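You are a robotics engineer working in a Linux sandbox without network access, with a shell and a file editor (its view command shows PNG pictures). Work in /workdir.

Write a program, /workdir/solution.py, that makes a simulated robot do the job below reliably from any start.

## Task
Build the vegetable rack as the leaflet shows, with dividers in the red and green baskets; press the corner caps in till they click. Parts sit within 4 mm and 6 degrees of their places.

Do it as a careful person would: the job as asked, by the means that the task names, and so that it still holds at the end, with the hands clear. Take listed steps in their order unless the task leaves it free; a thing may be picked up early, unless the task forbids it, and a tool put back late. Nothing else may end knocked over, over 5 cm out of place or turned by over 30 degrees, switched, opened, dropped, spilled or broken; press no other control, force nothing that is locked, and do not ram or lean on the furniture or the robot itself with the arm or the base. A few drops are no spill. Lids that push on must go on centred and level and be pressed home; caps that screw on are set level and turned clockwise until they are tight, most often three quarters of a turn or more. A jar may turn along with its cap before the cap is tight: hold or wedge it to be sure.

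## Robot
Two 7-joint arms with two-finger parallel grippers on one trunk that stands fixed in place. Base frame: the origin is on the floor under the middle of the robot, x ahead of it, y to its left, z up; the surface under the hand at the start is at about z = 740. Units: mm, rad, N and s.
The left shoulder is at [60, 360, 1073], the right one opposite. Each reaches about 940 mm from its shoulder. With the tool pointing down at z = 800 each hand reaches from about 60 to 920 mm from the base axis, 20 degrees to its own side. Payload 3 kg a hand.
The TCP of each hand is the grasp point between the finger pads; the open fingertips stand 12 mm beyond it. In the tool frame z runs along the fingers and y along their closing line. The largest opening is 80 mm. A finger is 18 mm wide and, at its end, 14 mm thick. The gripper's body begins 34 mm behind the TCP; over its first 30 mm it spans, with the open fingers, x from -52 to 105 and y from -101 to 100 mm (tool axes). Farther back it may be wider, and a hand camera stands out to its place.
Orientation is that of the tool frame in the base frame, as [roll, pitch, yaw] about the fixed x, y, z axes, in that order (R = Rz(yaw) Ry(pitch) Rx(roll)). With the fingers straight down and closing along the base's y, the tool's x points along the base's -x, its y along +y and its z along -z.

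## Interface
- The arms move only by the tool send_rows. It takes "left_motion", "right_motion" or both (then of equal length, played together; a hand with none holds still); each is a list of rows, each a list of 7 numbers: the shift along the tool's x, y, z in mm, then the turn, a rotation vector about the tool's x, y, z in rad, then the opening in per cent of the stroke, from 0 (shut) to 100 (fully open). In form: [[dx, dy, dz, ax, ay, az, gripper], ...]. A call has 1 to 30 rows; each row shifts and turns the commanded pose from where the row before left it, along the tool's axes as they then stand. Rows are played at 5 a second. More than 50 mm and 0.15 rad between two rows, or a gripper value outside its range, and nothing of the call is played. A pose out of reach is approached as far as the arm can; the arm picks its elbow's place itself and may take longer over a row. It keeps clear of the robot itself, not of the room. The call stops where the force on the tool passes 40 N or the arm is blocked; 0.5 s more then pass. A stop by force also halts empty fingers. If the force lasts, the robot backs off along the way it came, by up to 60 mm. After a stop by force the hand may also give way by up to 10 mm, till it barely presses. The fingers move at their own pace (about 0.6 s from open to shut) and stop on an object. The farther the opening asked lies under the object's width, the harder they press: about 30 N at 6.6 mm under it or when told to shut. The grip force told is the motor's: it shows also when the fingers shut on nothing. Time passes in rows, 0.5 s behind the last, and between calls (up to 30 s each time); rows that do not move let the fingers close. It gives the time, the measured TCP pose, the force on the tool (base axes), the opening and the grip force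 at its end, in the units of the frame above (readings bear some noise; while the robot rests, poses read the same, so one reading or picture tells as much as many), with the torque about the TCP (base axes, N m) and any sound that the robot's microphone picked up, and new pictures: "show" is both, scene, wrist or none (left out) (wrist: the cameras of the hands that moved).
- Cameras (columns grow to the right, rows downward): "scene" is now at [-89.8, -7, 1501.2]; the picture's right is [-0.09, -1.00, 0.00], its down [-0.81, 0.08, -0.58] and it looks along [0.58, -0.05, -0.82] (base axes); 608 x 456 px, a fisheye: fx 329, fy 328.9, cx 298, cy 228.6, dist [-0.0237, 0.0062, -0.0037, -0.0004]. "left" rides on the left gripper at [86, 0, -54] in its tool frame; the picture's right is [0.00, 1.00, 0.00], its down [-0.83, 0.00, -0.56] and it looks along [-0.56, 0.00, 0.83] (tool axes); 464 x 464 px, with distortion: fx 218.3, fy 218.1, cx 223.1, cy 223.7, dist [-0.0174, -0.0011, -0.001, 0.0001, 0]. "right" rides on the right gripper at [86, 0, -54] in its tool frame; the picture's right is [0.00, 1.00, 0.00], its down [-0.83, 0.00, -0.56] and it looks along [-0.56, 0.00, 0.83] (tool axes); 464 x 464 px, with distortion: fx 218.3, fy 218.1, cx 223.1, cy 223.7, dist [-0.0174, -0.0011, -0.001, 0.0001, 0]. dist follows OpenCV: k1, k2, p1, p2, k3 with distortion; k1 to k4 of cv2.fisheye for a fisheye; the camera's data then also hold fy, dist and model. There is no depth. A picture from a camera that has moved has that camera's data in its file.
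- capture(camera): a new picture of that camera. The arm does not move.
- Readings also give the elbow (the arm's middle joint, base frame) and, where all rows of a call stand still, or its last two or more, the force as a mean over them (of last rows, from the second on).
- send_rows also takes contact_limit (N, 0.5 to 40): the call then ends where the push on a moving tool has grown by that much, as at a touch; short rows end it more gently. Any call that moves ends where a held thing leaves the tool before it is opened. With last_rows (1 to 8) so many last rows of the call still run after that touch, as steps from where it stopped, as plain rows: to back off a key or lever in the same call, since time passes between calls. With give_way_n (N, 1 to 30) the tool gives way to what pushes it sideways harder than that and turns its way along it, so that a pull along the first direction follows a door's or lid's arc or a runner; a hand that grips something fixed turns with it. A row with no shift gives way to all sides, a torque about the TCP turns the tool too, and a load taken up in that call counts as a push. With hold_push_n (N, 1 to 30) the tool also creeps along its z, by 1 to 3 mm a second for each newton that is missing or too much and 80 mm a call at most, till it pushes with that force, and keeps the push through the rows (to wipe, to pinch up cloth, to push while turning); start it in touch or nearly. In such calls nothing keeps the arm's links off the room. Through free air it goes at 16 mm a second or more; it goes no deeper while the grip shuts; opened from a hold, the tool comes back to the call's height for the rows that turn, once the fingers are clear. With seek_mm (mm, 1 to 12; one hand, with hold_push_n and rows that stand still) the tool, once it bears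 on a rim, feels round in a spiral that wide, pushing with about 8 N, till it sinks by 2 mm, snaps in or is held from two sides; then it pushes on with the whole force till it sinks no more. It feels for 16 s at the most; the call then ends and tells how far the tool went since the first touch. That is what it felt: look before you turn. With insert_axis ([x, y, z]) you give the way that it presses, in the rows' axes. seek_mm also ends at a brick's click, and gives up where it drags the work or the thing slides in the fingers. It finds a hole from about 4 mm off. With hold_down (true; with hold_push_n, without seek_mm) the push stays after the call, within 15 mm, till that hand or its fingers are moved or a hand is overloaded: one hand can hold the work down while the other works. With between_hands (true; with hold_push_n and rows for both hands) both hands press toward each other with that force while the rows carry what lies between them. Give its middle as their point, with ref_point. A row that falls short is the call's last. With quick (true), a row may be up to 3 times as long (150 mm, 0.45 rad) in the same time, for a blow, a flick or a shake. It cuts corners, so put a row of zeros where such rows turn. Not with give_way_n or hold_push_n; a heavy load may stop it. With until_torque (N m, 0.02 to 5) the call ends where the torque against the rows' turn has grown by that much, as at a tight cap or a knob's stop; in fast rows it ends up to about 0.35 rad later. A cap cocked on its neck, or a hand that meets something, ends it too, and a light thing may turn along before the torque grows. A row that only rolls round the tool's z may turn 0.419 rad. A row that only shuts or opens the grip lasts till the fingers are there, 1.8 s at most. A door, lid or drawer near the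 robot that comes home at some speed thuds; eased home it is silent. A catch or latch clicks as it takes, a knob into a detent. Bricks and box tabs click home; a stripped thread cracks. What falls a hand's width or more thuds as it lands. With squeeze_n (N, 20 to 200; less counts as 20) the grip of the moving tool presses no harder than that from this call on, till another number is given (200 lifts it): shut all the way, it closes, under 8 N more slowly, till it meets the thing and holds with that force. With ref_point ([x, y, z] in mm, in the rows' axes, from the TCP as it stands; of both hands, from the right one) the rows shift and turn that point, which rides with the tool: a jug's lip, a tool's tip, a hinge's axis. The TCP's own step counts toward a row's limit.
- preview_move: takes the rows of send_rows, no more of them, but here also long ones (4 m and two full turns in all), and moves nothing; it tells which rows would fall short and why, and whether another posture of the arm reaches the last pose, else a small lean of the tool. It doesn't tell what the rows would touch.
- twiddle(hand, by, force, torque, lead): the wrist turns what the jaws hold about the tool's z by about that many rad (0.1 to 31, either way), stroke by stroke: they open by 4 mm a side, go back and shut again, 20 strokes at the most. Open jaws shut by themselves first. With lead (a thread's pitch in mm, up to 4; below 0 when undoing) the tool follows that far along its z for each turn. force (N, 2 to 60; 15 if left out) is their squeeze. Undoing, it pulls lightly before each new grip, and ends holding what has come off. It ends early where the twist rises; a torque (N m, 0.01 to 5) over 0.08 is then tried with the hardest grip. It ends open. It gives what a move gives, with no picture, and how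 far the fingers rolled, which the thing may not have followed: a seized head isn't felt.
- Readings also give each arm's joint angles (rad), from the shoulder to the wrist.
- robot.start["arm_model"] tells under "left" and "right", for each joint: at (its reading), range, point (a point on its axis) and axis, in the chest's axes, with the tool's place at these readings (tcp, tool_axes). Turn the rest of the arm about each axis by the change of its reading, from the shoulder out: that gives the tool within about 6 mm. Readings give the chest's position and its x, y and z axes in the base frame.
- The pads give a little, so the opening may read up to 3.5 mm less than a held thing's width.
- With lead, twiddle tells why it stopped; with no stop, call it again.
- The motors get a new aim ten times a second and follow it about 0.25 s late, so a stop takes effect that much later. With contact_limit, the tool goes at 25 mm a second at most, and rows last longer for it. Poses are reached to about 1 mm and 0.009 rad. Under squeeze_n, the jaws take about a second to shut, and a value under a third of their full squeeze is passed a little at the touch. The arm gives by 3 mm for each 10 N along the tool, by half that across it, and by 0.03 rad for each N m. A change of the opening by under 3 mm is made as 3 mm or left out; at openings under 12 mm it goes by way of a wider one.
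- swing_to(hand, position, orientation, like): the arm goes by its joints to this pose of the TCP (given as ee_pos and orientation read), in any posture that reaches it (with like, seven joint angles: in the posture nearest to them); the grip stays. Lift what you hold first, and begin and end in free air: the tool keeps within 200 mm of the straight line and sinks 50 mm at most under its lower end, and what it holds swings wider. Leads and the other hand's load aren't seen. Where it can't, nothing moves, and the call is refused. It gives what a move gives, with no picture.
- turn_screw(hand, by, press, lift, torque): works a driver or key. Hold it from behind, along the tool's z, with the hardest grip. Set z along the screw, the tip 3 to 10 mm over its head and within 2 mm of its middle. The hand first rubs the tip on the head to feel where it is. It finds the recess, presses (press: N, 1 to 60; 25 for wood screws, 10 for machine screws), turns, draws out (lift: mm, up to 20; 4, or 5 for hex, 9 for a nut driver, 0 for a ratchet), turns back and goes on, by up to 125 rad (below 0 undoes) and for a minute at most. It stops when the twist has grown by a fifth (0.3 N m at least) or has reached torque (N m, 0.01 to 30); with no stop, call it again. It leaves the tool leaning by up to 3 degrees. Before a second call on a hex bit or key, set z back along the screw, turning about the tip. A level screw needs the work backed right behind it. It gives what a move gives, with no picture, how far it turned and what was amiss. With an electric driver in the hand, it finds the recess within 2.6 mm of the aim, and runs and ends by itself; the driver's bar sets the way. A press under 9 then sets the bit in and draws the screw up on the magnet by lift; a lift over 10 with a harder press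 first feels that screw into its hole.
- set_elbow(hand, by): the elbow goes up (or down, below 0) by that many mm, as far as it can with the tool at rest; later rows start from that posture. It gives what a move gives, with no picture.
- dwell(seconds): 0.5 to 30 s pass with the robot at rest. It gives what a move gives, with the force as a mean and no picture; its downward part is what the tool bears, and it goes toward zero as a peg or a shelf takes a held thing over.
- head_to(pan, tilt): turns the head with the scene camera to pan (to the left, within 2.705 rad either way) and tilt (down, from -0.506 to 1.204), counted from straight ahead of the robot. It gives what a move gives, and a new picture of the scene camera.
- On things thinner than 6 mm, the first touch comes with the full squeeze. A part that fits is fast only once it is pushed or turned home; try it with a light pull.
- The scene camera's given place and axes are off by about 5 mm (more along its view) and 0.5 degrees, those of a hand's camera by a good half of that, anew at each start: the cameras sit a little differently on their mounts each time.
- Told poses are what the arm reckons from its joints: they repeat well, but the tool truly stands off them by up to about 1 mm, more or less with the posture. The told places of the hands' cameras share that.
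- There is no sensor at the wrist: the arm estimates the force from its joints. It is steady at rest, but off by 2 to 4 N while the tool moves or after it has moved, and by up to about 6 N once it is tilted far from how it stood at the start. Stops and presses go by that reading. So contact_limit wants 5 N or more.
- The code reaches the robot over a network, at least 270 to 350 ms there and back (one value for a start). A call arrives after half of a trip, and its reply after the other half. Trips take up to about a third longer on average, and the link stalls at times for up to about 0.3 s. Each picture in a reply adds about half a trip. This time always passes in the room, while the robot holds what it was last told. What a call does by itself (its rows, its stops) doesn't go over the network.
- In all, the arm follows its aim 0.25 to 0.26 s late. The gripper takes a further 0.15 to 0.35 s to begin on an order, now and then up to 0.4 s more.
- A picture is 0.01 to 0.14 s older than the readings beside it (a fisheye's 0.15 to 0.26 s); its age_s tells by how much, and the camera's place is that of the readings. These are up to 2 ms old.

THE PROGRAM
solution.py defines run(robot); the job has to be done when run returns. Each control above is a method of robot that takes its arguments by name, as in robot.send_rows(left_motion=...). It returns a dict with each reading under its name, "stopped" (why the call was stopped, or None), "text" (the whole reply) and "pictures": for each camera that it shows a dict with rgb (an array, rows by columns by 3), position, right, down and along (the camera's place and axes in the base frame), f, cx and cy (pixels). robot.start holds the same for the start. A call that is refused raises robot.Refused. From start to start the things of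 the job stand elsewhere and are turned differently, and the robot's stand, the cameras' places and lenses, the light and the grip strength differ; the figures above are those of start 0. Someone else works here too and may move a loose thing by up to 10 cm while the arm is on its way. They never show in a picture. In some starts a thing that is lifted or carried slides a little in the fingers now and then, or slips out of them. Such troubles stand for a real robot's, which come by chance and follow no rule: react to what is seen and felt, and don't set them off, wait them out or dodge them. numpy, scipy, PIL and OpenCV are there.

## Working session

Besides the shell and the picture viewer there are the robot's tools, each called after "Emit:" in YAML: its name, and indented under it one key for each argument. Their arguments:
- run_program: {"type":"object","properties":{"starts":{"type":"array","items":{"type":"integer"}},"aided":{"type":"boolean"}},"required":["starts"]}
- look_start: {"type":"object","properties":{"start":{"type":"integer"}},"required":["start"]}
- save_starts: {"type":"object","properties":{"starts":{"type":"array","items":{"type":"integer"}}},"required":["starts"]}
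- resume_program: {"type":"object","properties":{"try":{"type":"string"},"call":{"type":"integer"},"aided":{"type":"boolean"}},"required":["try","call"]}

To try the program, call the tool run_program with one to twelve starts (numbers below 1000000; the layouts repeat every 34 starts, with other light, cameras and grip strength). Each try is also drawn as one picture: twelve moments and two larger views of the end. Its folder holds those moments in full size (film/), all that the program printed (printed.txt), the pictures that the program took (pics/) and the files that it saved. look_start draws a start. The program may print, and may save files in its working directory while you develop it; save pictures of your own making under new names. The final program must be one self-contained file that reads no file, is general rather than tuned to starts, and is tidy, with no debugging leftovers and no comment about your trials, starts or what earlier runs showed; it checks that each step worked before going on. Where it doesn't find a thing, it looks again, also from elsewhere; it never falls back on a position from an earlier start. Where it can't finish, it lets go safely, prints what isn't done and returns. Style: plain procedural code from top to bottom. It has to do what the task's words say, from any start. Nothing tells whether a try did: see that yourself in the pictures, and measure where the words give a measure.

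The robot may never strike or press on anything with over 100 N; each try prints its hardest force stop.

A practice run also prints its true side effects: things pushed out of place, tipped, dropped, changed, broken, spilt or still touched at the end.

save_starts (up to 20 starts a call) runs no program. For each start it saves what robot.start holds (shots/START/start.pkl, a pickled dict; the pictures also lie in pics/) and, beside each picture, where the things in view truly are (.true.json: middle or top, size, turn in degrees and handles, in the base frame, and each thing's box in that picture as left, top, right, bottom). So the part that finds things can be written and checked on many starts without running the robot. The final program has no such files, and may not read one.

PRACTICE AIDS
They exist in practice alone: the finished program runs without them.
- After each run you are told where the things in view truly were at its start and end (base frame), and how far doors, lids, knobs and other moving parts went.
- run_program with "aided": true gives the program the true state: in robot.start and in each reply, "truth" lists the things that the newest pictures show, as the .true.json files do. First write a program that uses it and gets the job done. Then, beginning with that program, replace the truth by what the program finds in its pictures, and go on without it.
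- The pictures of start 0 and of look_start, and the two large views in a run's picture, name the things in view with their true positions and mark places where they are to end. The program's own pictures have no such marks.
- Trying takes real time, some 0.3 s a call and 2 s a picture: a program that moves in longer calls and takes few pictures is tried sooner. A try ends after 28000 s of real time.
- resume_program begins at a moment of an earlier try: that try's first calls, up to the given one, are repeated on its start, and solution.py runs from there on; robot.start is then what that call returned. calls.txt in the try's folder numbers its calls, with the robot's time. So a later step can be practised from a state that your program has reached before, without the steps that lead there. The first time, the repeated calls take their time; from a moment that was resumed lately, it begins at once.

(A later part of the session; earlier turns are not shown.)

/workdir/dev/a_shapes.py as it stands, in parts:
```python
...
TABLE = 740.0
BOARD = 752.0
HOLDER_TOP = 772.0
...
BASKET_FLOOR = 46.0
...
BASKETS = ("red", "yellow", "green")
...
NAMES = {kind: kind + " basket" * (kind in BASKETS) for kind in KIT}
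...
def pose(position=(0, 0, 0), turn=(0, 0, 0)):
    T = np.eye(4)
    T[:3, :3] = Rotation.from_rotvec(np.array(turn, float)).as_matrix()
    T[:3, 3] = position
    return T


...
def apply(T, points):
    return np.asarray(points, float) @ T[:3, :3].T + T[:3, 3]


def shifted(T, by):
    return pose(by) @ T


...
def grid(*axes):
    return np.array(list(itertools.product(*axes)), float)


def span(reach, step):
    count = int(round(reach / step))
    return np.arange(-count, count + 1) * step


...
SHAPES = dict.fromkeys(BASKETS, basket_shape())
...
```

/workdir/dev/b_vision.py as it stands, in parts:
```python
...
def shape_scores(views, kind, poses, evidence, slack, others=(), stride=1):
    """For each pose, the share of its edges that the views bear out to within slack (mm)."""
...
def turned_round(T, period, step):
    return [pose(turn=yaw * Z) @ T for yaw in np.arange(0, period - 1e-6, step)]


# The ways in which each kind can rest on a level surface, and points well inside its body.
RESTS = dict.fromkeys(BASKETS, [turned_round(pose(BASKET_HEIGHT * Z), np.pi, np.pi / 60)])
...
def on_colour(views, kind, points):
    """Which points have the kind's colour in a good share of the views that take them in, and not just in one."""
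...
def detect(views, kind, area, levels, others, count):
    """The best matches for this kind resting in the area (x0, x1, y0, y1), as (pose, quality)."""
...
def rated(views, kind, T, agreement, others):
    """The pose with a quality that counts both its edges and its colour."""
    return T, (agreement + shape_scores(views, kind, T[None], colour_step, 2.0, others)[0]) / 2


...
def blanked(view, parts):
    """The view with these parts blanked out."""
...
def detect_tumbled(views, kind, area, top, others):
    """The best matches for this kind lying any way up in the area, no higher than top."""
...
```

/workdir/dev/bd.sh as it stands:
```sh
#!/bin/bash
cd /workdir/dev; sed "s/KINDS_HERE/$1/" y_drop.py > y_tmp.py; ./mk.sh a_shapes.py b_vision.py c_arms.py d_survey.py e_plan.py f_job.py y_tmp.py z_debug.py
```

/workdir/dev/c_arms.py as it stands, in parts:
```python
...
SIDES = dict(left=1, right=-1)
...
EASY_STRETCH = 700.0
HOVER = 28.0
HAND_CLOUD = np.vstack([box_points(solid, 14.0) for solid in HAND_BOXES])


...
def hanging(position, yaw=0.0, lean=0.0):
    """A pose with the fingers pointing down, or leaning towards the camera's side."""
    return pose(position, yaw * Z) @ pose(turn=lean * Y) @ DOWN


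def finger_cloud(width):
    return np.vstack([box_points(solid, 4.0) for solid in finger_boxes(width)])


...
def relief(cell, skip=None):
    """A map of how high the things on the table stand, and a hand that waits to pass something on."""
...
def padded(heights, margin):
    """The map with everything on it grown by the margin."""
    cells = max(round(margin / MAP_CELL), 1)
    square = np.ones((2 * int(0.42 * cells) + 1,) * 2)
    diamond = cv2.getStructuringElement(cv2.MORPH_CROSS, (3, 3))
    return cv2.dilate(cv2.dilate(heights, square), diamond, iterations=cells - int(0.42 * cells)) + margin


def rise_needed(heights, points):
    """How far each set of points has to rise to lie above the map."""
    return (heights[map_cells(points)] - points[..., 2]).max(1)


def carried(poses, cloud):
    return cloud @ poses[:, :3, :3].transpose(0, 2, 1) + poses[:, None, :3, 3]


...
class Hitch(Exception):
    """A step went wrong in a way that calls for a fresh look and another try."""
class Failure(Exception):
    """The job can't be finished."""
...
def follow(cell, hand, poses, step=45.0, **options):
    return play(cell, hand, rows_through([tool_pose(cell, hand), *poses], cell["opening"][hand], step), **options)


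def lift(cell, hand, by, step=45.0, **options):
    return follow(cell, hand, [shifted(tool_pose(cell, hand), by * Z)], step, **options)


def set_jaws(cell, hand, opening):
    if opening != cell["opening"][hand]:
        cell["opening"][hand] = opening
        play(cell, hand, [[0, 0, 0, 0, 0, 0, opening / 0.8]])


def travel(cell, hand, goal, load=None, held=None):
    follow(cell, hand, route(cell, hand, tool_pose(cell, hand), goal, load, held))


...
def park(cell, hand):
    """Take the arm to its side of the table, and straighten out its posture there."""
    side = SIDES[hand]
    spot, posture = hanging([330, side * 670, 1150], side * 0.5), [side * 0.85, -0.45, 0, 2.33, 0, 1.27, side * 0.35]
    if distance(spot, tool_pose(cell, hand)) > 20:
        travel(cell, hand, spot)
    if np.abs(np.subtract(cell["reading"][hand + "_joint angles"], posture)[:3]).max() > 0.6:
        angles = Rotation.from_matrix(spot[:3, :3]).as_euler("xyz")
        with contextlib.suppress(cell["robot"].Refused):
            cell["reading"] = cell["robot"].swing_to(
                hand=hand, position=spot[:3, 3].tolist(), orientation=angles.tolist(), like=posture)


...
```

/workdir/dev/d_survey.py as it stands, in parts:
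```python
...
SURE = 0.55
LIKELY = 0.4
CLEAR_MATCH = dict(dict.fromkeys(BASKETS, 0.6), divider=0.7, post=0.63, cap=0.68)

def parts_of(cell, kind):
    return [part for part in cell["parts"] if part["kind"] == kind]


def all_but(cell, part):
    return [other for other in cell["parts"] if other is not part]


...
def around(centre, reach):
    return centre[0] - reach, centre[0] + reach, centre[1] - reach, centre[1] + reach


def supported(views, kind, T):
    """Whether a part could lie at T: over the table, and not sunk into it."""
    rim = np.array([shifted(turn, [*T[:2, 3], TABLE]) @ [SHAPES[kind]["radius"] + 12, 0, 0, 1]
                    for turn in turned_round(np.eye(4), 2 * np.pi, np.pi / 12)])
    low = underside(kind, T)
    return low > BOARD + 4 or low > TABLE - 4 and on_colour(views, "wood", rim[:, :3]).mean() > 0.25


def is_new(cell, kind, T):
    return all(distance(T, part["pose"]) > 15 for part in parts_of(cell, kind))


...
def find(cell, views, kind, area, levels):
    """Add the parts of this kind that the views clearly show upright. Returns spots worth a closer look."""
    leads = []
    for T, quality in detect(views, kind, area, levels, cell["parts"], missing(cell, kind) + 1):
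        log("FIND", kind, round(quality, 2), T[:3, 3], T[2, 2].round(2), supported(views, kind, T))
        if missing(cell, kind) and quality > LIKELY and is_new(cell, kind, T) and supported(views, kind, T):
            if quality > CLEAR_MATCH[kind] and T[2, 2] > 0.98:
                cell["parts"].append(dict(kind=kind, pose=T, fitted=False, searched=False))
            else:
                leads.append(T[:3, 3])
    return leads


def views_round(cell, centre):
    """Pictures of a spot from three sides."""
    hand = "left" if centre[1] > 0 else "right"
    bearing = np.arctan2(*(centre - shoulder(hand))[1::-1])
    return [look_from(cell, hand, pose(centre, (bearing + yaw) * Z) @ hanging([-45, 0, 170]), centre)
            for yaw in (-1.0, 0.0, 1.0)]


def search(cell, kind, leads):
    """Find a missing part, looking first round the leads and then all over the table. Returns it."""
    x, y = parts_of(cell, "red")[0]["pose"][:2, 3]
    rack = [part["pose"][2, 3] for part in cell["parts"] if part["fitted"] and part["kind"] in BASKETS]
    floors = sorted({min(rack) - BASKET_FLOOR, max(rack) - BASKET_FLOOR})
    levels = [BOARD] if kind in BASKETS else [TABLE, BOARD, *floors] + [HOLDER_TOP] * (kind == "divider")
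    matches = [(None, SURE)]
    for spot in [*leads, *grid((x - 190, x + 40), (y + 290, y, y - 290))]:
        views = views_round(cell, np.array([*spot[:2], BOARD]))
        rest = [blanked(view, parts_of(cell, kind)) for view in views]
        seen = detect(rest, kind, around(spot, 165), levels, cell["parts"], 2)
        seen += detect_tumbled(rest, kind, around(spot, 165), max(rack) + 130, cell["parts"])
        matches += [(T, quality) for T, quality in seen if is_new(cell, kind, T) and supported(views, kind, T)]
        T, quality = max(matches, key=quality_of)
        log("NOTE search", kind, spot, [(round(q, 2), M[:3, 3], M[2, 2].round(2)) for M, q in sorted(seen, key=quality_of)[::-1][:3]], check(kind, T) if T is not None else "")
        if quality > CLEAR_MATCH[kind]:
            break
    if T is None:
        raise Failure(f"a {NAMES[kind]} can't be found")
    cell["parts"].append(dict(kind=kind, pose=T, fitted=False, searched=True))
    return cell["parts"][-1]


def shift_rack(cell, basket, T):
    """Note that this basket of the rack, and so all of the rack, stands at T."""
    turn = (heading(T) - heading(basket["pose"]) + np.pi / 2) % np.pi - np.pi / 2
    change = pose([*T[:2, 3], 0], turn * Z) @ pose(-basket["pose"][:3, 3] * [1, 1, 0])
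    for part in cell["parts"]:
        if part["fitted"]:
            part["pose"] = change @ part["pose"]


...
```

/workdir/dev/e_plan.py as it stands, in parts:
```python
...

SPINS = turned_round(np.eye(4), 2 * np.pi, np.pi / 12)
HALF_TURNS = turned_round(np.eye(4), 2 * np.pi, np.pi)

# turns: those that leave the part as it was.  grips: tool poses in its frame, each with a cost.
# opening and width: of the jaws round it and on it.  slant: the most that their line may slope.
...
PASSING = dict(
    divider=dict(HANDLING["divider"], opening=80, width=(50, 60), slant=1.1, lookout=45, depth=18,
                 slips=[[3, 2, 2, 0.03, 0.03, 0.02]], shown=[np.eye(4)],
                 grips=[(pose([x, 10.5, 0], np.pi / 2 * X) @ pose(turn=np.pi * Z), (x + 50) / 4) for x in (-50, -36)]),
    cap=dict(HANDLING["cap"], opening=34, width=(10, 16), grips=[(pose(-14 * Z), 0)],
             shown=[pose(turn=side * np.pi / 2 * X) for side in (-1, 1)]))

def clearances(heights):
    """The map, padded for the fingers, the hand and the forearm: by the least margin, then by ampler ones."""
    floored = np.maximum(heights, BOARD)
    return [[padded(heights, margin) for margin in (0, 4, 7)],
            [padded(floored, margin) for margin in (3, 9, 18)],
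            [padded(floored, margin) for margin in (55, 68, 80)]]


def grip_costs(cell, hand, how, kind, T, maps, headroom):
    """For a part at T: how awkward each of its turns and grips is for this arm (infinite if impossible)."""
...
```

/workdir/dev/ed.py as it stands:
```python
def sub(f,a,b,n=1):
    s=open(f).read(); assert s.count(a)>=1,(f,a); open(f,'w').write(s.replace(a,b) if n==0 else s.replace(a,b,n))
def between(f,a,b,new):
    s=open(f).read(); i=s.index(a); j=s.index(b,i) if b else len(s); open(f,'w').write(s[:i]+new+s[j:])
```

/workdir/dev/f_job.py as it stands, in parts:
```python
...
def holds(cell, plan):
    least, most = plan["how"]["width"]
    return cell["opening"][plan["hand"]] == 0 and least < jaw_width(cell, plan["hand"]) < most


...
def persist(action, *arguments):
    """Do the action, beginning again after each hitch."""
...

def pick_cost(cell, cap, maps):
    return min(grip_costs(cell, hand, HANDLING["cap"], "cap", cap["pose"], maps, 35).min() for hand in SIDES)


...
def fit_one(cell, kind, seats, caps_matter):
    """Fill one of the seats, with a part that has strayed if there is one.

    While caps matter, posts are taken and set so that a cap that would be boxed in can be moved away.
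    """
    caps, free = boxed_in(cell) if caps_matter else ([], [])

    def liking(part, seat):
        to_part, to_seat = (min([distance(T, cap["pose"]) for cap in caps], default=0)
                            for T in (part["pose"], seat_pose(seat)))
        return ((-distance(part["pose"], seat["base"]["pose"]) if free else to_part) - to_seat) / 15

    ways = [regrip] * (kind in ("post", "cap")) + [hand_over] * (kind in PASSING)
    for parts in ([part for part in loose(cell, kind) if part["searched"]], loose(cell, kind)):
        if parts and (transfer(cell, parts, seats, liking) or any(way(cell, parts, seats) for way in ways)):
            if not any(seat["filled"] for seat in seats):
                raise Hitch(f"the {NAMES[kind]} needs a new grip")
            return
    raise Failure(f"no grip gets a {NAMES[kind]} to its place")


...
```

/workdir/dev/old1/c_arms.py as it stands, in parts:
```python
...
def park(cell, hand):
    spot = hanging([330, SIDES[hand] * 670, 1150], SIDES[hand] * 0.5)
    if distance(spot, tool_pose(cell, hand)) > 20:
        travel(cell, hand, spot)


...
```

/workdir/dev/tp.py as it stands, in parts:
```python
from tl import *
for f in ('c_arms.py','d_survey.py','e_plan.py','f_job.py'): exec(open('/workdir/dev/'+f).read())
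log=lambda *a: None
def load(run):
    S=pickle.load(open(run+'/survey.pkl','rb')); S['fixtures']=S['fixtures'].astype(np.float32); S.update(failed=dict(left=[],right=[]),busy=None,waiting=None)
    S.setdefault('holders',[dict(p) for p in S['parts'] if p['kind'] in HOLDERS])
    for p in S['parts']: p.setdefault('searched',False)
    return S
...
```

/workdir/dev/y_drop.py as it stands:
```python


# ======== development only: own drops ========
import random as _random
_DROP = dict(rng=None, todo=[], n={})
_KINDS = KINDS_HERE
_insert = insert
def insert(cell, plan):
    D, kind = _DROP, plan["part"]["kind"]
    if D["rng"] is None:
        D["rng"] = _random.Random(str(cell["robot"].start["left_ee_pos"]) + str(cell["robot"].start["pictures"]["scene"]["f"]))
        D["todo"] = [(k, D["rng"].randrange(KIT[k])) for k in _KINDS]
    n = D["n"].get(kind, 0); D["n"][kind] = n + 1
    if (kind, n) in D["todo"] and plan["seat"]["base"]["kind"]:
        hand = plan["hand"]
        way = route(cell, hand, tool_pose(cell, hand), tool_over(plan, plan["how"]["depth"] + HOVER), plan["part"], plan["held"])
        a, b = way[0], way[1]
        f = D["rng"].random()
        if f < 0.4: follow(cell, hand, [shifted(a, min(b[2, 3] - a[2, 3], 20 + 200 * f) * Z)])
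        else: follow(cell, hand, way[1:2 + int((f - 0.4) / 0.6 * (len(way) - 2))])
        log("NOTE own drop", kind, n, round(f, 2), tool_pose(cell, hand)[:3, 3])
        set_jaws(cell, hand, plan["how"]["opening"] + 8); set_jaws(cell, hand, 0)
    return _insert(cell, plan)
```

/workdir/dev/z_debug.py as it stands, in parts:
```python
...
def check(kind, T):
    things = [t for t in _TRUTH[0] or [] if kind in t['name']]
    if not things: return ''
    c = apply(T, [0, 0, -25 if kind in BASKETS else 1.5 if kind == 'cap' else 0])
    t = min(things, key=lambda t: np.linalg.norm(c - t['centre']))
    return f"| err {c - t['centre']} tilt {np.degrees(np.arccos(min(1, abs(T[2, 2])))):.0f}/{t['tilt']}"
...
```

```bash
cd /workdir/dev; python - <<'E'
from ed import *
sub('c_arms.py','''    side = SIDES[hand]
    spot, posture = hanging([330, side * 670, 1150], side * 0.5), [side * 0.85, -0.45, 0, 2.33, 0, 1.27, side * 0.35]
''','''    spot = hanging([330, SIDES[hand] * 670, 1150], SIDES[hand] * 0.5)
''')
sub('c_arms.py','posture)[:3]).max() > 0.6','PARKED)[:3]).max() > 0.9')
sub('c_arms.py','like=posture','like=PARKED')
sub('c_arms.py','HOVER = 28.0\n','HOVER = 28.0\nPARKED = [-0.85, -0.45, 0, 2.33, 0, 1.27, -0.35]\n')
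sub('b_vision.py','''    return T, (agreement + shape_scores(views, kind, T[None], colour_step, 2.0, others)[0]) / 2
''','''    weights = (0.62, 0.3) if kind in BASKETS else (0.5, 0.5)
    return T, np.dot(weights, [agreement, shape_scores(views, kind, T[None], colour_step, 2.0, others)[0]])
''')
sub('d_survey.py','dict.fromkeys(BASKETS, 0.6), divider','dict.fromkeys(BASKETS, 0.58), divider')
between('d_survey.py','def supported(','def is_new','''def plausible(cell, views, kind, T):
    """Whether a further part could lie at T: on the table or against something on it, neither sunk nor afloat."""
    if not is_new(cell, kind, T) or kind in BASKETS and T[2, 2] < 0:
        return False
    cloud = apply(T, SHAPES[kind]["cloud"])
    if cloud[:, 2].min() > BOARD + 4:
        return rise_needed(padded(relief(cell), 5), cloud[None])[0] > 0
    rim = np.array([[*T[:2, 3], TABLE] + (SHAPES[kind]["radius"] + 12) * spin[:3, 0] for spin in SPINS])
    return cloud[:, 2].min() > TABLE - 4 and on_colour(views, "wood", rim).mean() > 0.25


''')
sub('d_survey.py','''T[2, 2].round(2), supported(views, kind, T))''','''T[2, 2].round(2), plausible(cell, views, kind, T))''')
sub('d_survey.py','is_new(cell, kind, T) and supported(views, kind, T):','plausible(cell, views, kind, T):')
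between('d_survey.py','def search(','def shift_rack','''def best_round(cell, kind, spot, reach):
    """Look round a spot, and return the best match for a further part of this kind within reach of it."""
    rack = [part["pose"][2, 3] for part in cell["parts"] if part["fitted"] and part["kind"] in BASKETS]
    floors = sorted({min(rack) - BASKET_FLOOR, max(rack) - BASKET_FLOOR})
    levels = [BOARD] if kind in BASKETS else [TABLE, BOARD, *floors] + [HOLDER_TOP] * (kind == "divider")
    views = views_round(cell, spot)
    rest = [blanked(view, parts_of(cell, kind)) for view in views]
    matches = detect(rest, kind, around(spot, reach), levels, cell["parts"], 2)
    matches += detect_tumbled(rest, kind, around(spot, reach), max(rack) + 130, cell["parts"])
    log("NOTE search", kind, spot, [(round(q, 2), M[:3, 3], M[2, 2].round(2), plausible(cell, views, kind, M)) for M, q in sorted(matches, key=quality_of)[::-1][:3]])
    return max([(None, LIKELY)] + [match for match in matches if plausible(cell, views, kind, match[0])], key=quality_of)


def search(cell, kind, leads):
    """Find a missing part, looking first round the leads and then all over the table."""
    x, y = parts_of(cell, "red")[0]["pose"][:2, 3]
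    best = None, SURE
    for spot in [*leads, *grid((x - 190, x + 40), (y + 290, y, y - 290))]:
        T, quality = best_round(cell, kind, np.array([*spot[:2], BOARD]), 165)
        if quality > SURE and np.linalg.norm(T[:3, 3] - [*spot[:2], BOARD + 20]) > 50:
            T, quality = best_round(cell, kind, T[:3, 3] - 20 * Z, 50)
        best = max(best, (T, quality), key=quality_of)
        if quality > CLEAR_MATCH[kind]:
            break
    if best[0] is None:
        raise Failure(f"a {NAMES[kind]} can't be found")
    log("NOTE found", kind, round(best[1], 2), best[0][:3, 3], best[0][2, 2].round(2), check(kind, best[0]))
    cell["parts"].append(dict(kind=kind, pose=best[0], fitted=False, searched=True))


''')
sub('e_plan.py','''SPINS = turned_round(np.eye(4), 2 * np.pi, np.pi / 12)
HALF_TURNS = turned_round(np.eye(4), 2 * np.pi, np.pi)

''','')
sub('b_vision.py','''# The ways in which each kind can rest''','''SPINS = turned_round(np.eye(4), 2 * np.pi, np.pi / 12)
HALF_TURNS = turned_round(np.eye(4), 2 * np.pi, np.pi)

# The ways in which each kind can rest''')
sub('e_plan.py','''

def clearances(''','''
# Places for the shut fingers, behind a part that they are to push along x.
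SWEEPING = dict(turns=[np.eye(4)], opening=0, slant=0.2,
                grips=[(hanging([-gap, 0, 1.5 + 9 * abs(np.sin(lean))], yaw, lean) @ pose(-12 * Z), 0)
                       for gap, yaw, lean in grid((15, 24, 33), (0, np.pi), span(0.6, 0.2))])


def clearances(''')
sub('f_job.py','''def pick_cost(''','''def sweep(cell, parts, seats):
    """Push a part that no grip gets at into the open, with the shut fingers."""
    part, rack = parts[0], parts_of(cell, "red")[0]["pose"][:2, 3]
    kind, middle, rest = part["kind"], part["pose"][:3, 3], relief(cell, part)
    cloud, maps, options = apply(part["pose"], SHAPES[kind]["cloud"]), clearances(relief(cell)), []
    for spin, hand in itertools.product(SPINS, SIDES):
        way = spin[:3, 0]
        rear = shifted(spin, [*(middle + way * ((cloud - middle) @ way).min())[:2], cloud[:, 2].min()])
        end = (middle + 70 * way)[:2] - rack
        costs = grip_costs(cell, hand, SWEEPING, kind, rear, maps, 0)[0]
        costs += np.maximum(abs(end + [75, 0]) - [135, 360], 0).sum() / 2 - min(np.linalg.norm(end / [1, 1.2]), 240) / 4
        if rise_needed(rest, cloud + np.arange(10, 80, 10)[:, None, None] * way).max() < 4:
            options += [(cost, hand, way, rear @ grip) for cost, (grip, _) in zip(costs, SWEEPING["grips"])]
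    fingers, body = padded(rest, 0), padded(np.maximum(rest, BOARD), 3)
    for cost, hand, way, start in sorted(options, key=lambda option: option[0]):
        path = shifted(start, np.zeros(3))[None] + np.array([pose(gone * way) - np.eye(4) for gone in range(0, 101, 20)])
        if np.isfinite(cost) and max(rise_needed(fingers, carried(path, finger_cloud(0))).max(),
                                     rise_needed(body, carried(path, HAND_CLOUD)).max()) < 0:
            log("NOTE sweep", hand, round(cost, 1), way, start[:3, 3], start[:3, 2])
            make_room(cell, hand)
            cell["opening"][hand] = 0
            travel(cell, hand, shifted(start, 35 * Z))
            cell["parts"] = all_but(cell, part)
            with contextlib.suppress(Hitch):
                if not follow(cell, hand, [start], 5.0, contact_limit=9):
                    follow(cell, hand, [path[-1]], 5.0, contact_limit=9)
                lift(cell, hand, 50)
            persist(search, cell, kind, [middle + 70 * way])
            return True
    return False


def pick_cost(''')
sub('f_job.py','''[hand_over] * (kind in PASSING)''','''[hand_over] * (kind in PASSING) + [sweep]''')
sub('y_drop.py','''set_jaws(cell, hand, 0)
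''','''set_jaws(cell, hand, 0)
        if not holds(cell, plan): raise Hitch("own drop")
''')
E
cat > t32.py <<'E'
from tp import *
import tp
cell=load('/workdir/runs/016_start81'); cell['parts']=[p for p in cell['parts'] if p['kind'] in BASKETS]
red,yellow,green=cell['parts']; yellow['pose']=shifted(red['pose'],110*Z); green['pose']=shifted(red['pose'],220*Z)
tp.log=print
class Stop(Exception): pass
def make_room(*a): raise Stop
tp.make_room=make_room
for kind,T in (('cap',pose([603,-122,763],1.08*Y)),('cap',pose([603,-85,763],1.08*Y)),('cap',pose([603,-65,763],1.08*Y)),('cap',pose([715,60,751],1.08*X)),('post',pose([603,-100,763],np.pi/2*Y)),('divider',pose([603,-110,754],np.pi/2*Z)@pose(turn=np.pi/2*X))):
    p=dict(kind=kind,pose=T); cell['parts']=[red,yellow,green,p]; t=time.time()
    try: print(sweep(cell,[p],[]))
    except Stop: pass
    print(kind,T[:3,3],time.time()-t)
E
python t32.py
```

```text
NOTE sweep right -51.5 [-0. -1.  0.] [603.   -90.67 768.47] [ 0.    0.39 -0.92]
cap [ 603. -122.  763.] 0.4438648223876953
False
cap [603. -85. 763.] 0.4925272464752197
False
cap [603. -65. 763.] 0.4775838851928711
False
cap [715.  60. 751.] 0.407881498336792
False
post [ 603. -100.  763.] 0.5586600303649902
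False
divider [ 603. -110.  754.] 0.48671841621398926
```

```bash
cd /workdir/dev; python - <<'E'
from ed import *
sub('e_plan.py','grid((15, 24, 33), (0, np.pi), span(0.6, 0.2))','grid((15, 21, 32), np.arange(4) * np.pi / 2, span(0.6, 0.15))')
sub('f_job.py','''        path = shifted(start, np.zeros(3))[None] + np.array([pose(gone * way) - np.eye(4) for gone in range(0, 101, 20)])
''','''        path = np.array([shifted(start, gone * way) for gone in range(0, 101, 20)])
''')
E
python t32.py; ./bd.sh '["post","divider","cap","cap","cap"]'
```

```text
NOTE sweep right -52.1 [-0. -1.  0.] [603.   -83.22 768.64] [ 0.    0.43 -0.9 ]
cap [ 603. -122.  763.] 0.9364442825317383
NOTE sweep right -36.4 [-1.  0.  0.] [652.94 -90.22 768.64] [ 0.    0.43 -0.9 ]
cap [603. -85. 763.] 0.9316236972808838
False
cap [603. -65. 763.] 1.0321240425109863
False
cap [715.  60. 751.] 0.8222222328186035
NOTE sweep right -41.9 [-0.97 -0.26  0.  ] [681.3  -84.42 768.22] [-0.11  0.42 -0.9 ]
post [ 603. -100.  763.] 0.8542978763580322
NOTE sweep right -43.8 [-0.97 -0.26  0.  ] [677.38 -95.47 768.22] [-0.11  0.42 -0.9 ]
divider [ 603. -110.  754.] 0.837289571762085
built
```

Emit:
run_program:
  starts: [90,91,92,94,95,96,97,111]
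  aided: true

```text
start 90: the program ran to its end; ended at 775 s after 290 calls; force stops 0; side effects: none; picture: runs/017_start90/film.png
truly, at the start (base frame, mm): yellow rack basket middle [508.0, 291.0, 777.0], turned -6.0 degrees; green rack basket middle [544.0, -428.0, 777.0], turned 67.0 degrees; rack post middle [385.0, 70.0, 800.0], turned -90.0 degrees; rack post middle [385.0, 135.0, 800.0], turned -90.0 degrees; rack post middle [315.0, 70.0, 800.0], turned -90.0 degrees; rack post middle [315.0, 135.0, 800.0], turned -90.0 degrees; rack post middle [385.0, -230.0, 800.0], turned -90.0 degrees; rack post middle [385.0, -295.0, 800.0], turned -90.0 degrees; rack post middle [315.0, -230.0, 800.0], turned -90.0 degrees; rack post middle [315.0, -295.0, 800.0], turned -90.0 degrees; basket divider middle [350.0, -5.0, 780.0], turned -90.0 degrees; basket divider middle [350.0, -55.0, 780.0], turned -90.0 degrees; basket divider middle [350.0, -105.0, 780.0], turned -90.0 degrees; basket divider middle [350.0, -155.0, 780.0], turned -90.0 degrees; corner cap middle [353.0, 175.0, 765.0], turned -4.0 degrees; corner cap middle [255.0, -112.0, 753.0], turned 158.0 degrees
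truly, at the end (base frame, mm): yellow rack basket middle [521.0, -79.0, 895.0], turned -89.0 degrees; green rack basket middle [544.0, -428.0, 777.0], turned 67.0 degrees; rack post middle [580.0, -181.0, 840.0], turned -117.0 degrees; rack post middle [517.0, -67.0, 775.0], turned -89.0 degrees; rack post middle [577.0, 25.0, 950.0], turned -74.0 degrees; rack post middle [464.0, -182.0, 840.0], turned -128.0 degrees; rack post middle [462.0, 24.0, 840.0], turned -74.0 degrees; rack post middle [462.0, 23.0, 950.0], turned -58.0 degrees; rack post middle [580.0, -181.0, 950.0], turned -74.0 degrees; basket divider middle [350.0, -5.0, 780.0], turned -90.0 degrees; basket divider middle [520.0, -43.0, 792.0], turned -89.0 degrees; basket divider middle [521.0, -115.0, 792.0], turned -90.0 degrees; basket divider middle [350.0, -155.0, 780.0], turned -90.0 degrees; corner cap middle [353.0, 175.0, 765.0], turned -4.0 degrees; corner cap middle [255.0, -112.0, 753.0], turned 158.0 degrees; corner cap middle [259.0, -231.0, 753.0], turned 150.0 degrees
Trying again, as own drop.
Trying again, as own drop.
Stopped, as no grip gets a post to its place. Not done: posts on the yellow basket, green basket on the yellow basket, dividers on the green basket, caps on the green basket.

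start 91: the program ran to its end; ended at 888 s after 378 calls; force stops 0; side effects: none; picture: runs/017_start91/film.png
truly, at the start (base frame, mm): yellow rack basket middle [570.0, 245.0, 777.0], turned -90.0 degrees; green rack basket middle [632.0, -257.0, 777.0], turned 174.0 degrees; rack post middle [435.0, 120.0, 800.0], turned -90.0 degrees; rack post middle [435.0, 185.0, 800.0], turned -90.0 degrees; rack post middle [365.0, 120.0, 800.0], turned -90.0 degrees; rack post middle [365.0, 185.0, 800.0], turned -90.0 degrees; rack post middle [435.0, -180.0, 800.0], turned -90.0 degrees; rack post middle [435.0, -245.0, 800.0], turned -90.0 degrees; rack post middle [365.0, -180.0, 800.0], turned -90.0 degrees; rack post middle [365.0, -245.0, 800.0], turned -90.0 degrees; basket divider middle [400.0, 45.0, 780.0], turned -90.0 degrees; basket divider middle [400.0, -5.0, 780.0], turned -90.0 degrees; basket divider middle [400.0, -55.0, 780.0], turned -90.0 degrees; basket divider middle [400.0, -105.0, 780.0], turned -90.0 degrees; corner cap middle [469.0, 310.0, 765.0], turned 44.0 degrees; corner cap middle [350.0, 296.0, 765.0], turned -147.0 degrees
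truly, at the end (base frame, mm): yellow rack basket middle [570.0, -30.0, 895.0], turned -90.0 degrees; green rack basket middle [571.0, -31.0, 1005.0], turned -90.0 degrees; rack post middle [628.0, 72.0, 950.0], turned -90.0 degrees; rack post middle [513.0, -134.0, 950.0], turned -90.0 degrees; rack post middle [512.0, 72.0, 950.0], turned -91.0 degrees; rack post middle [512.0, -133.0, 840.0], turned -90.0 degrees; rack post middle [628.0, 73.0, 840.0], turned -89.0 degrees; rack post middle [512.0, 73.0, 840.0], turned -60.0 degrees; basket divider middle [571.0, 5.0, 1012.0], turned -90.0 degrees; basket divider middle [569.0, 7.0, 792.0], turned -90.0 degrees; basket divider middle [570.0, -65.0, 792.0], turned -90.0 degrees; basket divider middle [571.0, -67.0, 1012.0], turned -90.0 degrees; corner cap middle [629.0, 72.0, 1032.0], turned 30.0 degrees; corner cap middle [513.0, 72.0, 1032.0], turned 123.0 degrees; corner cap middle [629.0, -134.0, 1032.0], turned 75.0 degrees; corner cap middle [513.0, -134.0, 1032.0], turned -141.0 degrees
Trying again, as own drop.
Trying again, as own drop.
Trying again, as own drop.
Trying again, as own drop.
The rack is built; 4 clicks were heard.

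start 92: the program ran to its end; ended at 425 s after 175 calls; force stops 0; side effects: none; picture: runs/017_start92/film.png
truly, at the start (base frame, mm): yellow rack basket middle [620.0, 345.0, 777.0], turned -90.0 degrees; green rack basket middle [688.0, -265.0, 777.0], turned 179.0 degrees; rack post middle [485.0, 220.0, 800.0], turned -90.0 degrees; rack post middle [485.0, 285.0, 800.0], turned -90.0 degrees; rack post middle [415.0, 220.0, 800.0], turned -90.0 degrees; rack post middle [415.0, 285.0, 800.0], turned -90.0 degrees; rack post middle [485.0, -80.0, 800.0], turned -90.0 degrees; rack post middle [485.0, -145.0, 800.0], turned -90.0 degrees; rack post middle [415.0, -80.0, 800.0], turned -90.0 degrees; rack post middle [415.0, -145.0, 800.0], turned -90.0 degrees; basket divider middle [450.0, 145.0, 780.0], turned -90.0 degrees; basket divider middle [450.0, 95.0, 780.0], turned -90.0 degrees; basket divider middle [450.0, 45.0, 780.0], turned -90.0 degrees; basket divider middle [450.0, -5.0, 780.0], turned -90.0 degrees; corner cap middle [452.0, 394.0, 765.0], turned -90.0 degrees; corner cap middle [390.0, 380.0, 765.0], turned 2.0 degrees
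truly, at the end (base frame, mm): yellow rack basket middle [620.0, 345.0, 777.0], turned -90.0 degrees; green rack basket middle [688.0, -265.0, 777.0], turned 179.0 degrees; rack post middle [678.0, -33.0, 840.0], turned -106.0 degrees; rack post middle [678.0, 173.0, 840.0], turned -74.0 degrees; rack post middle [562.0, -33.0, 840.0], turned -105.0 degrees; rack post middle [562.0, 173.0, 840.0], turned -104.0 degrees; rack post middle [485.0, -80.0, 800.0], turned -90.0 degrees; rack post middle [485.0, -145.0, 800.0], turned -90.0 degrees; rack post middle [415.0, -80.0, 800.0], turned -90.0 degrees; rack post middle [415.0, -145.0, 800.0], turned -90.0 degrees; basket divider middle [450.0, 145.0, 780.0], turned -90.0 degrees; basket divider middle [620.0, 106.0, 792.0], turned -90.0 degrees; basket divider middle [621.0, 33.0, 792.0], turned -90.0 degrees; basket divider middle [450.0, -5.0, 780.0], turned -90.0 degrees; corner cap middle [452.0, 394.0, 765.0], turned -90.0 degrees; corner cap middle [390.0, 380.0, 765.0], turned 2.0 degrees
Stopped, as a yellow basket can't be found. Not done: yellow basket on the red basket, posts on the yellow basket, green basket on the yellow basket, dividers on the green basket, caps on the green basket.

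start 94: the program ran to its end; ended at 986 s after 389 calls; force stops 0; side effects: none; picture: runs/017_start94/film.png
truly, at the start (base frame, mm): yellow rack basket middle [514.0, 208.0, 777.0], turned -100.0 degrees; green rack basket middle [556.0, -357.0, 777.0], turned 146.0 degrees; rack post middle [385.0, 70.0, 800.0], turned -90.0 degrees; rack post middle [385.0, 135.0, 800.0], turned -90.0 degrees; rack post middle [315.0, 70.0, 800.0], turned -90.0 degrees; rack post middle [315.0, 135.0, 800.0], turned -90.0 degrees; rack post middle [385.0, -230.0, 800.0], turned -90.0 degrees; rack post middle [385.0, -295.0, 800.0], turned -90.0 degrees; rack post middle [315.0, -230.0, 800.0], turned -90.0 degrees; rack post middle [315.0, -295.0, 800.0], turned -90.0 degrees; basket divider middle [350.0, -5.0, 780.0], turned -90.0 degrees; basket divider middle [350.0, -55.0, 780.0], turned -90.0 degrees; basket divider middle [350.0, -105.0, 780.0], turned -90.0 degrees; basket divider middle [350.0, -155.0, 780.0], turned -90.0 degrees; corner cap middle [250.0, 185.0, 753.0], turned 58.0 degrees; corner cap middle [281.0, 29.0, 765.0], turned -88.0 degrees
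truly, at the end (base frame, mm): yellow rack basket middle [521.0, -79.0, 895.0], turned -90.0 degrees; green rack basket middle [521.0, -80.0, 1005.0], turned -90.0 degrees; rack post middle [579.0, 24.0, 840.0], turned -121.0 degrees; rack post middle [463.0, 24.0, 840.0], turned -90.0 degrees; rack post middle [462.0, 23.0, 950.0], turned -90.0 degrees; rack post middle [463.0, -182.0, 840.0], turned -75.0 degrees; rack post middle [463.0, -183.0, 950.0], turned -60.0 degrees; basket divider middle [521.0, -44.0, 1012.0], turned -90.0 degrees; basket divider middle [520.0, -115.0, 792.0], turned -90.0 degrees; basket divider middle [520.0, -116.0, 1012.0], turned -90.0 degrees; corner cap middle [250.0, 185.0, 753.0], turned 58.0 degrees; corner cap middle [502.0, -80.0, 997.0], turned -1.0 degrees; corner cap middle [579.0, -182.0, 1032.0], turned -75.0 degrees; corner cap middle [274.0, -303.0, 765.0], turned -114.0 degrees; chai holder middle [380.0, 740.0, 749.0], turned -90.0 degrees; enamel tumbler middle [545.0, 635.0, 778.0], turned -90.0 degrees
Trying again, as own drop.
Trying again, as own drop.
Trying again, as own drop.
Stopped, as a cap can't be found. Not done: caps on the green basket.

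start 95: the program ran to its end; ended at 539 s after 221 calls; force stops 0; side effects: none; picture: runs/017_start95/film.png
truly, at the start (base frame, mm): yellow rack basket middle [727.0, 338.0, 777.0], turned -107.0 degrees; green rack basket middle [739.0, -234.0, 777.0], turned -99.0 degrees; rack post middle [585.0, 170.0, 800.0], turned -90.0 degrees; rack post middle [585.0, 235.0, 800.0], turned -90.0 degrees; rack post middle [515.0, 170.0, 800.0], turned -90.0 degrees; rack post middle [515.0, 235.0, 800.0], turned -90.0 degrees; rack post middle [585.0, -130.0, 800.0], turned -90.0 degrees; rack post middle [585.0, -195.0, 800.0], turned -90.0 degrees; rack post middle [515.0, -130.0, 800.0], turned -90.0 degrees; rack post middle [515.0, -195.0, 800.0], turned -90.0 degrees; basket divider middle [550.0, 95.0, 780.0], turned -90.0 degrees; basket divider middle [550.0, 45.0, 780.0], turned -90.0 degrees; basket divider middle [550.0, -5.0, 780.0], turned -90.0 degrees; basket divider middle [550.0, -55.0, 780.0], turned -90.0 degrees; corner cap middle [538.0, 304.0, 765.0], turned -124.0 degrees; corner cap middle [530.0, 128.0, 765.0], turned -103.0 degrees
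truly, at the end (base frame, mm): yellow rack basket middle [725.0, -7.0, 895.0], turned -113.0 degrees; green rack basket middle [733.0, -254.0, 777.0], turned -98.0 degrees; rack post middle [631.0, -79.0, 840.0], turned -128.0 degrees; rack post middle [819.0, 65.0, 840.0], turned -125.0 degrees; rack post middle [712.0, 111.0, 950.0], turned -102.0 degrees; rack post middle [712.0, 111.0, 840.0], turned -102.0 degrees; rack post middle [819.0, 65.0, 950.0], turned -79.0 degrees; rack post middle [737.0, -124.0, 840.0], turned -128.0 degrees; rack post middle [515.0, -130.0, 800.0], turned -90.0 degrees; rack post middle [515.0, -195.0, 800.0], turned -90.0 degrees; basket divider middle [550.0, 95.0, 780.0], turned -90.0 degrees; basket divider middle [739.0, 26.0, 792.0], turned -113.0 degrees; basket divider middle [710.0, -40.0, 792.0], turned -113.0 degrees; basket divider middle [550.0, -55.0, 780.0], turned -90.0 degrees; corner cap middle [538.0, 304.0, 765.0], turned -124.0 degrees; corner cap middle [530.0, 128.0, 765.0], turned -103.0 degrees
Stopped, as a post can't be found. Not done: posts on the yellow basket, green basket on the yellow basket, dividers on the green basket, caps on the green basket.

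start 96: the program ran to its end; ended at 743 s after 296 calls; force stops 0; side effects: none; picture: runs/017_start96/film.png
truly, at the start (base frame, mm): yellow rack basket middle [520.0, 195.0, 777.0], turned -90.0 degrees; green rack basket middle [561.0, -428.0, 777.0], turned 12.0 degrees; rack post middle [385.0, 70.0, 800.0], turned -90.0 degrees; rack post middle [385.0, 135.0, 800.0], turned -90.0 degrees; rack post middle [315.0, 70.0, 800.0], turned -90.0 degrees; rack post middle [315.0, 135.0, 800.0], turned -90.0 degrees; rack post middle [385.0, -230.0, 800.0], turned -90.0 degrees; rack post middle [385.0, -295.0, 800.0], turned -90.0 degrees; rack post middle [315.0, -230.0, 800.0], turned -90.0 degrees; rack post middle [315.0, -295.0, 800.0], turned -90.0 degrees; basket divider middle [350.0, -5.0, 780.0], turned -90.0 degrees; basket divider middle [350.0, -55.0, 780.0], turned -90.0 degrees; basket divider middle [350.0, -105.0, 780.0], turned -90.0 degrees; basket divider middle [350.0, -155.0, 780.0], turned -90.0 degrees; corner cap middle [253.0, 272.0, 753.0], turned 121.0 degrees; corner cap middle [335.0, 251.0, 765.0], turned -23.0 degrees
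truly, at the end (base frame, mm): yellow rack basket middle [521.0, -80.0, 895.0], turned -90.0 degrees; green rack basket middle [521.0, -80.0, 1005.0], turned 90.0 degrees; rack post middle [579.0, 23.0, 840.0], turned -160.0 degrees; rack post middle [463.0, 23.0, 840.0], turned -90.0 degrees; rack post middle [463.0, 23.0, 950.0], turned -90.0 degrees; rack post middle [462.0, -183.0, 840.0], turned -75.0 degrees; rack post middle [462.0, -183.0, 950.0], turned -58.0 degrees; basket divider middle [519.0, -55.0, 1008.0], turned 0.0 degrees; basket divider middle [520.0, -116.0, 792.0], turned -90.0 degrees; basket divider middle [520.0, -116.0, 1012.0], turned -90.0 degrees; corner cap middle [253.0, 272.0, 753.0], turned 121.0 degrees; corner cap middle [335.0, 251.0, 765.0], turned -23.0 degrees; corner cap middle [257.0, -211.0, 753.0], turned -135.0 degrees; corner cap middle [357.0, -427.0, 765.0], turned 26.0 degrees; chai holder middle [380.0, 740.0, 749.0], turned -90.0 degrees; enamel tumbler middle [545.0, 635.0, 778.0], turned -90.0 degrees
Trying again, as own drop.
Trying again, as the rack wasn't seen where it had been.
Stopped, as no grip gets a divider to its place. Not done: dividers on the green basket, caps on the green basket.

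start 97: the program ran to its end; ended at 486 s after 212 calls; force stops 0; side effects: none; picture: runs/017_start97/film.png
truly, at the start (base frame, mm): yellow rack basket middle [620.0, 195.0, 777.0], turned -90.0 degrees; green rack basket middle [672.0, -338.0, 777.0], turned 29.0 degrees; rack post middle [485.0, 70.0, 800.0], turned -90.0 degrees; rack post middle [485.0, 135.0, 800.0], turned -90.0 degrees; rack post middle [415.0, 70.0, 800.0], turned -90.0 degrees; rack post middle [415.0, 135.0, 800.0], turned -90.0 degrees; rack post middle [485.0, -230.0, 800.0], turned -90.0 degrees; rack post middle [485.0, -295.0, 800.0], turned -90.0 degrees; rack post middle [415.0, -230.0, 800.0], turned -90.0 degrees; rack post middle [415.0, -295.0, 800.0], turned -90.0 degrees; basket divider middle [450.0, -5.0, 780.0], turned -90.0 degrees; basket divider middle [450.0, -55.0, 780.0], turned -90.0 degrees; basket divider middle [450.0, -105.0, 780.0], turned -90.0 degrees; basket divider middle [450.0, -155.0, 780.0], turned -90.0 degrees; corner cap middle [466.0, 28.0, 765.0], turned 37.0 degrees; corner cap middle [475.0, 193.0, 765.0], turned -151.0 degrees
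truly, at the end (base frame, mm): yellow rack basket middle [620.0, 195.0, 777.0], turned -90.0 degrees; green rack basket middle [672.0, -338.0, 777.0], turned 30.0 degrees; rack post middle [485.0, 70.0, 800.0], turned -90.0 degrees; rack post middle [485.0, 135.0, 800.0], turned -90.0 degrees; rack post middle [415.0, 70.0, 800.0], turned -90.0 degrees; rack post middle [415.0, 135.0, 800.0], turned -90.0 degrees; rack post middle [485.0, -230.0, 800.0], turned -90.0 degrees; rack post middle [485.0, -295.0, 800.0], turned -90.0 degrees; rack post middle [415.0, -230.0, 800.0], turned -90.0 degrees; rack post middle [415.0, -295.0, 800.0], turned -90.0 degrees; basket divider middle [450.0, -5.0, 780.0], turned -90.0 degrees; basket divider middle [450.0, -55.0, 780.0], turned -90.0 degrees; basket divider middle [450.0, -105.0, 780.0], turned -90.0 degrees; basket divider middle [450.0, -155.0, 780.0], turned -90.0 degrees; corner cap middle [466.0, 28.0, 765.0], turned 37.0 degrees; corner cap middle [475.0, 193.0, 765.0], turned -151.0 degrees
Trying again, as own drop.
Trying again, as the rack wasn't seen where it had been.
Trying again, as the rack wasn't seen where it had been.
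Trying again, as the rack wasn't seen where it had been.
Trying again, as the rack wasn't seen where it had been.
Trying again, as the rack wasn't seen where it had been.
Trying again, as the rack wasn't seen where it had been.
Stopped, as a step keeps going wrong. Not done: dividers on the red basket, posts on the red basket, yellow basket on the red basket, posts on the yellow basket, green basket on the yellow basket, dividers on the green basket, caps on the green basket.

start 111: the program ran to its end; ended at 1075 s after 428 calls; force stops 0; side effects: none; picture: runs/017_start111/film.png
truly, at the start (base frame, mm): yellow rack basket middle [518.0, 315.0, 777.0], turned -105.0 degrees; green rack basket middle [568.0, -280.0, 777.0], turned 28.0 degrees; rack post middle [385.0, 120.0, 800.0], turned -90.0 degrees; rack post middle [385.0, 185.0, 800.0], turned -90.0 degrees; rack post middle [315.0, 120.0, 800.0], turned -90.0 degrees; rack post middle [315.0, 185.0, 800.0], turned -90.0 degrees; rack post middle [385.0, -180.0, 800.0], turned -90.0 degrees; rack post middle [385.0, -245.0, 800.0], turned -90.0 degrees; rack post middle [315.0, -180.0, 800.0], turned -90.0 degrees; rack post middle [315.0, -245.0, 800.0], turned -90.0 degrees; basket divider middle [350.0, 45.0, 780.0], turned -90.0 degrees; basket divider middle [350.0, -5.0, 780.0], turned -90.0 degrees; basket divider middle [350.0, -55.0, 780.0], turned -90.0 degrees; basket divider middle [350.0, -105.0, 780.0], turned -90.0 degrees; corner cap middle [261.0, 152.0, 753.0], turned 129.0 degrees; corner cap middle [292.0, 288.0, 765.0], turned 37.0 degrees
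truly, at the end (base frame, mm): yellow rack basket middle [520.0, -30.0, 895.0], turned -90.0 degrees; green rack basket middle [520.0, -30.0, 1005.0], turned 91.0 degrees; rack post middle [462.0, 73.0, 840.0], turned -90.0 degrees; rack post middle [578.0, 73.0, 840.0], turned -90.0 degrees; rack post middle [578.0, 74.0, 950.0], turned -75.0 degrees; rack post middle [462.0, 72.0, 950.0], turned -120.0 degrees; rack post middle [462.0, -133.0, 840.0], turned -90.0 degrees; rack post middle [463.0, -133.0, 950.0], turned -75.0 degrees; basket divider middle [521.0, 7.0, 1012.0], turned -89.0 degrees; basket divider middle [520.0, 6.0, 792.0], turned -90.0 degrees; basket divider middle [521.0, -66.0, 792.0], turned -90.0 degrees; basket divider middle [521.0, -65.0, 1012.0], turned -89.0 degrees; corner cap middle [533.0, -10.0, 997.0], turned -89.0 degrees; corner cap middle [579.0, -132.0, 1032.0], turned -8.0 degrees; corner cap middle [577.0, 74.0, 1032.0], turned 42.0 degrees; corner cap middle [461.0, 73.0, 1032.0], turned -3.0 degrees
Trying again, as own drop.
Trying again, as own drop.
Trying again, as the left arm stopped: stopped in row 8 (left hand): the held thing left the tool; the commanded pose is now the measured one.
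Trying again, as own drop.
Trying again, as own drop.
Stopped, as no grip gets a cap to its place. Not done: caps on the green basket.
```

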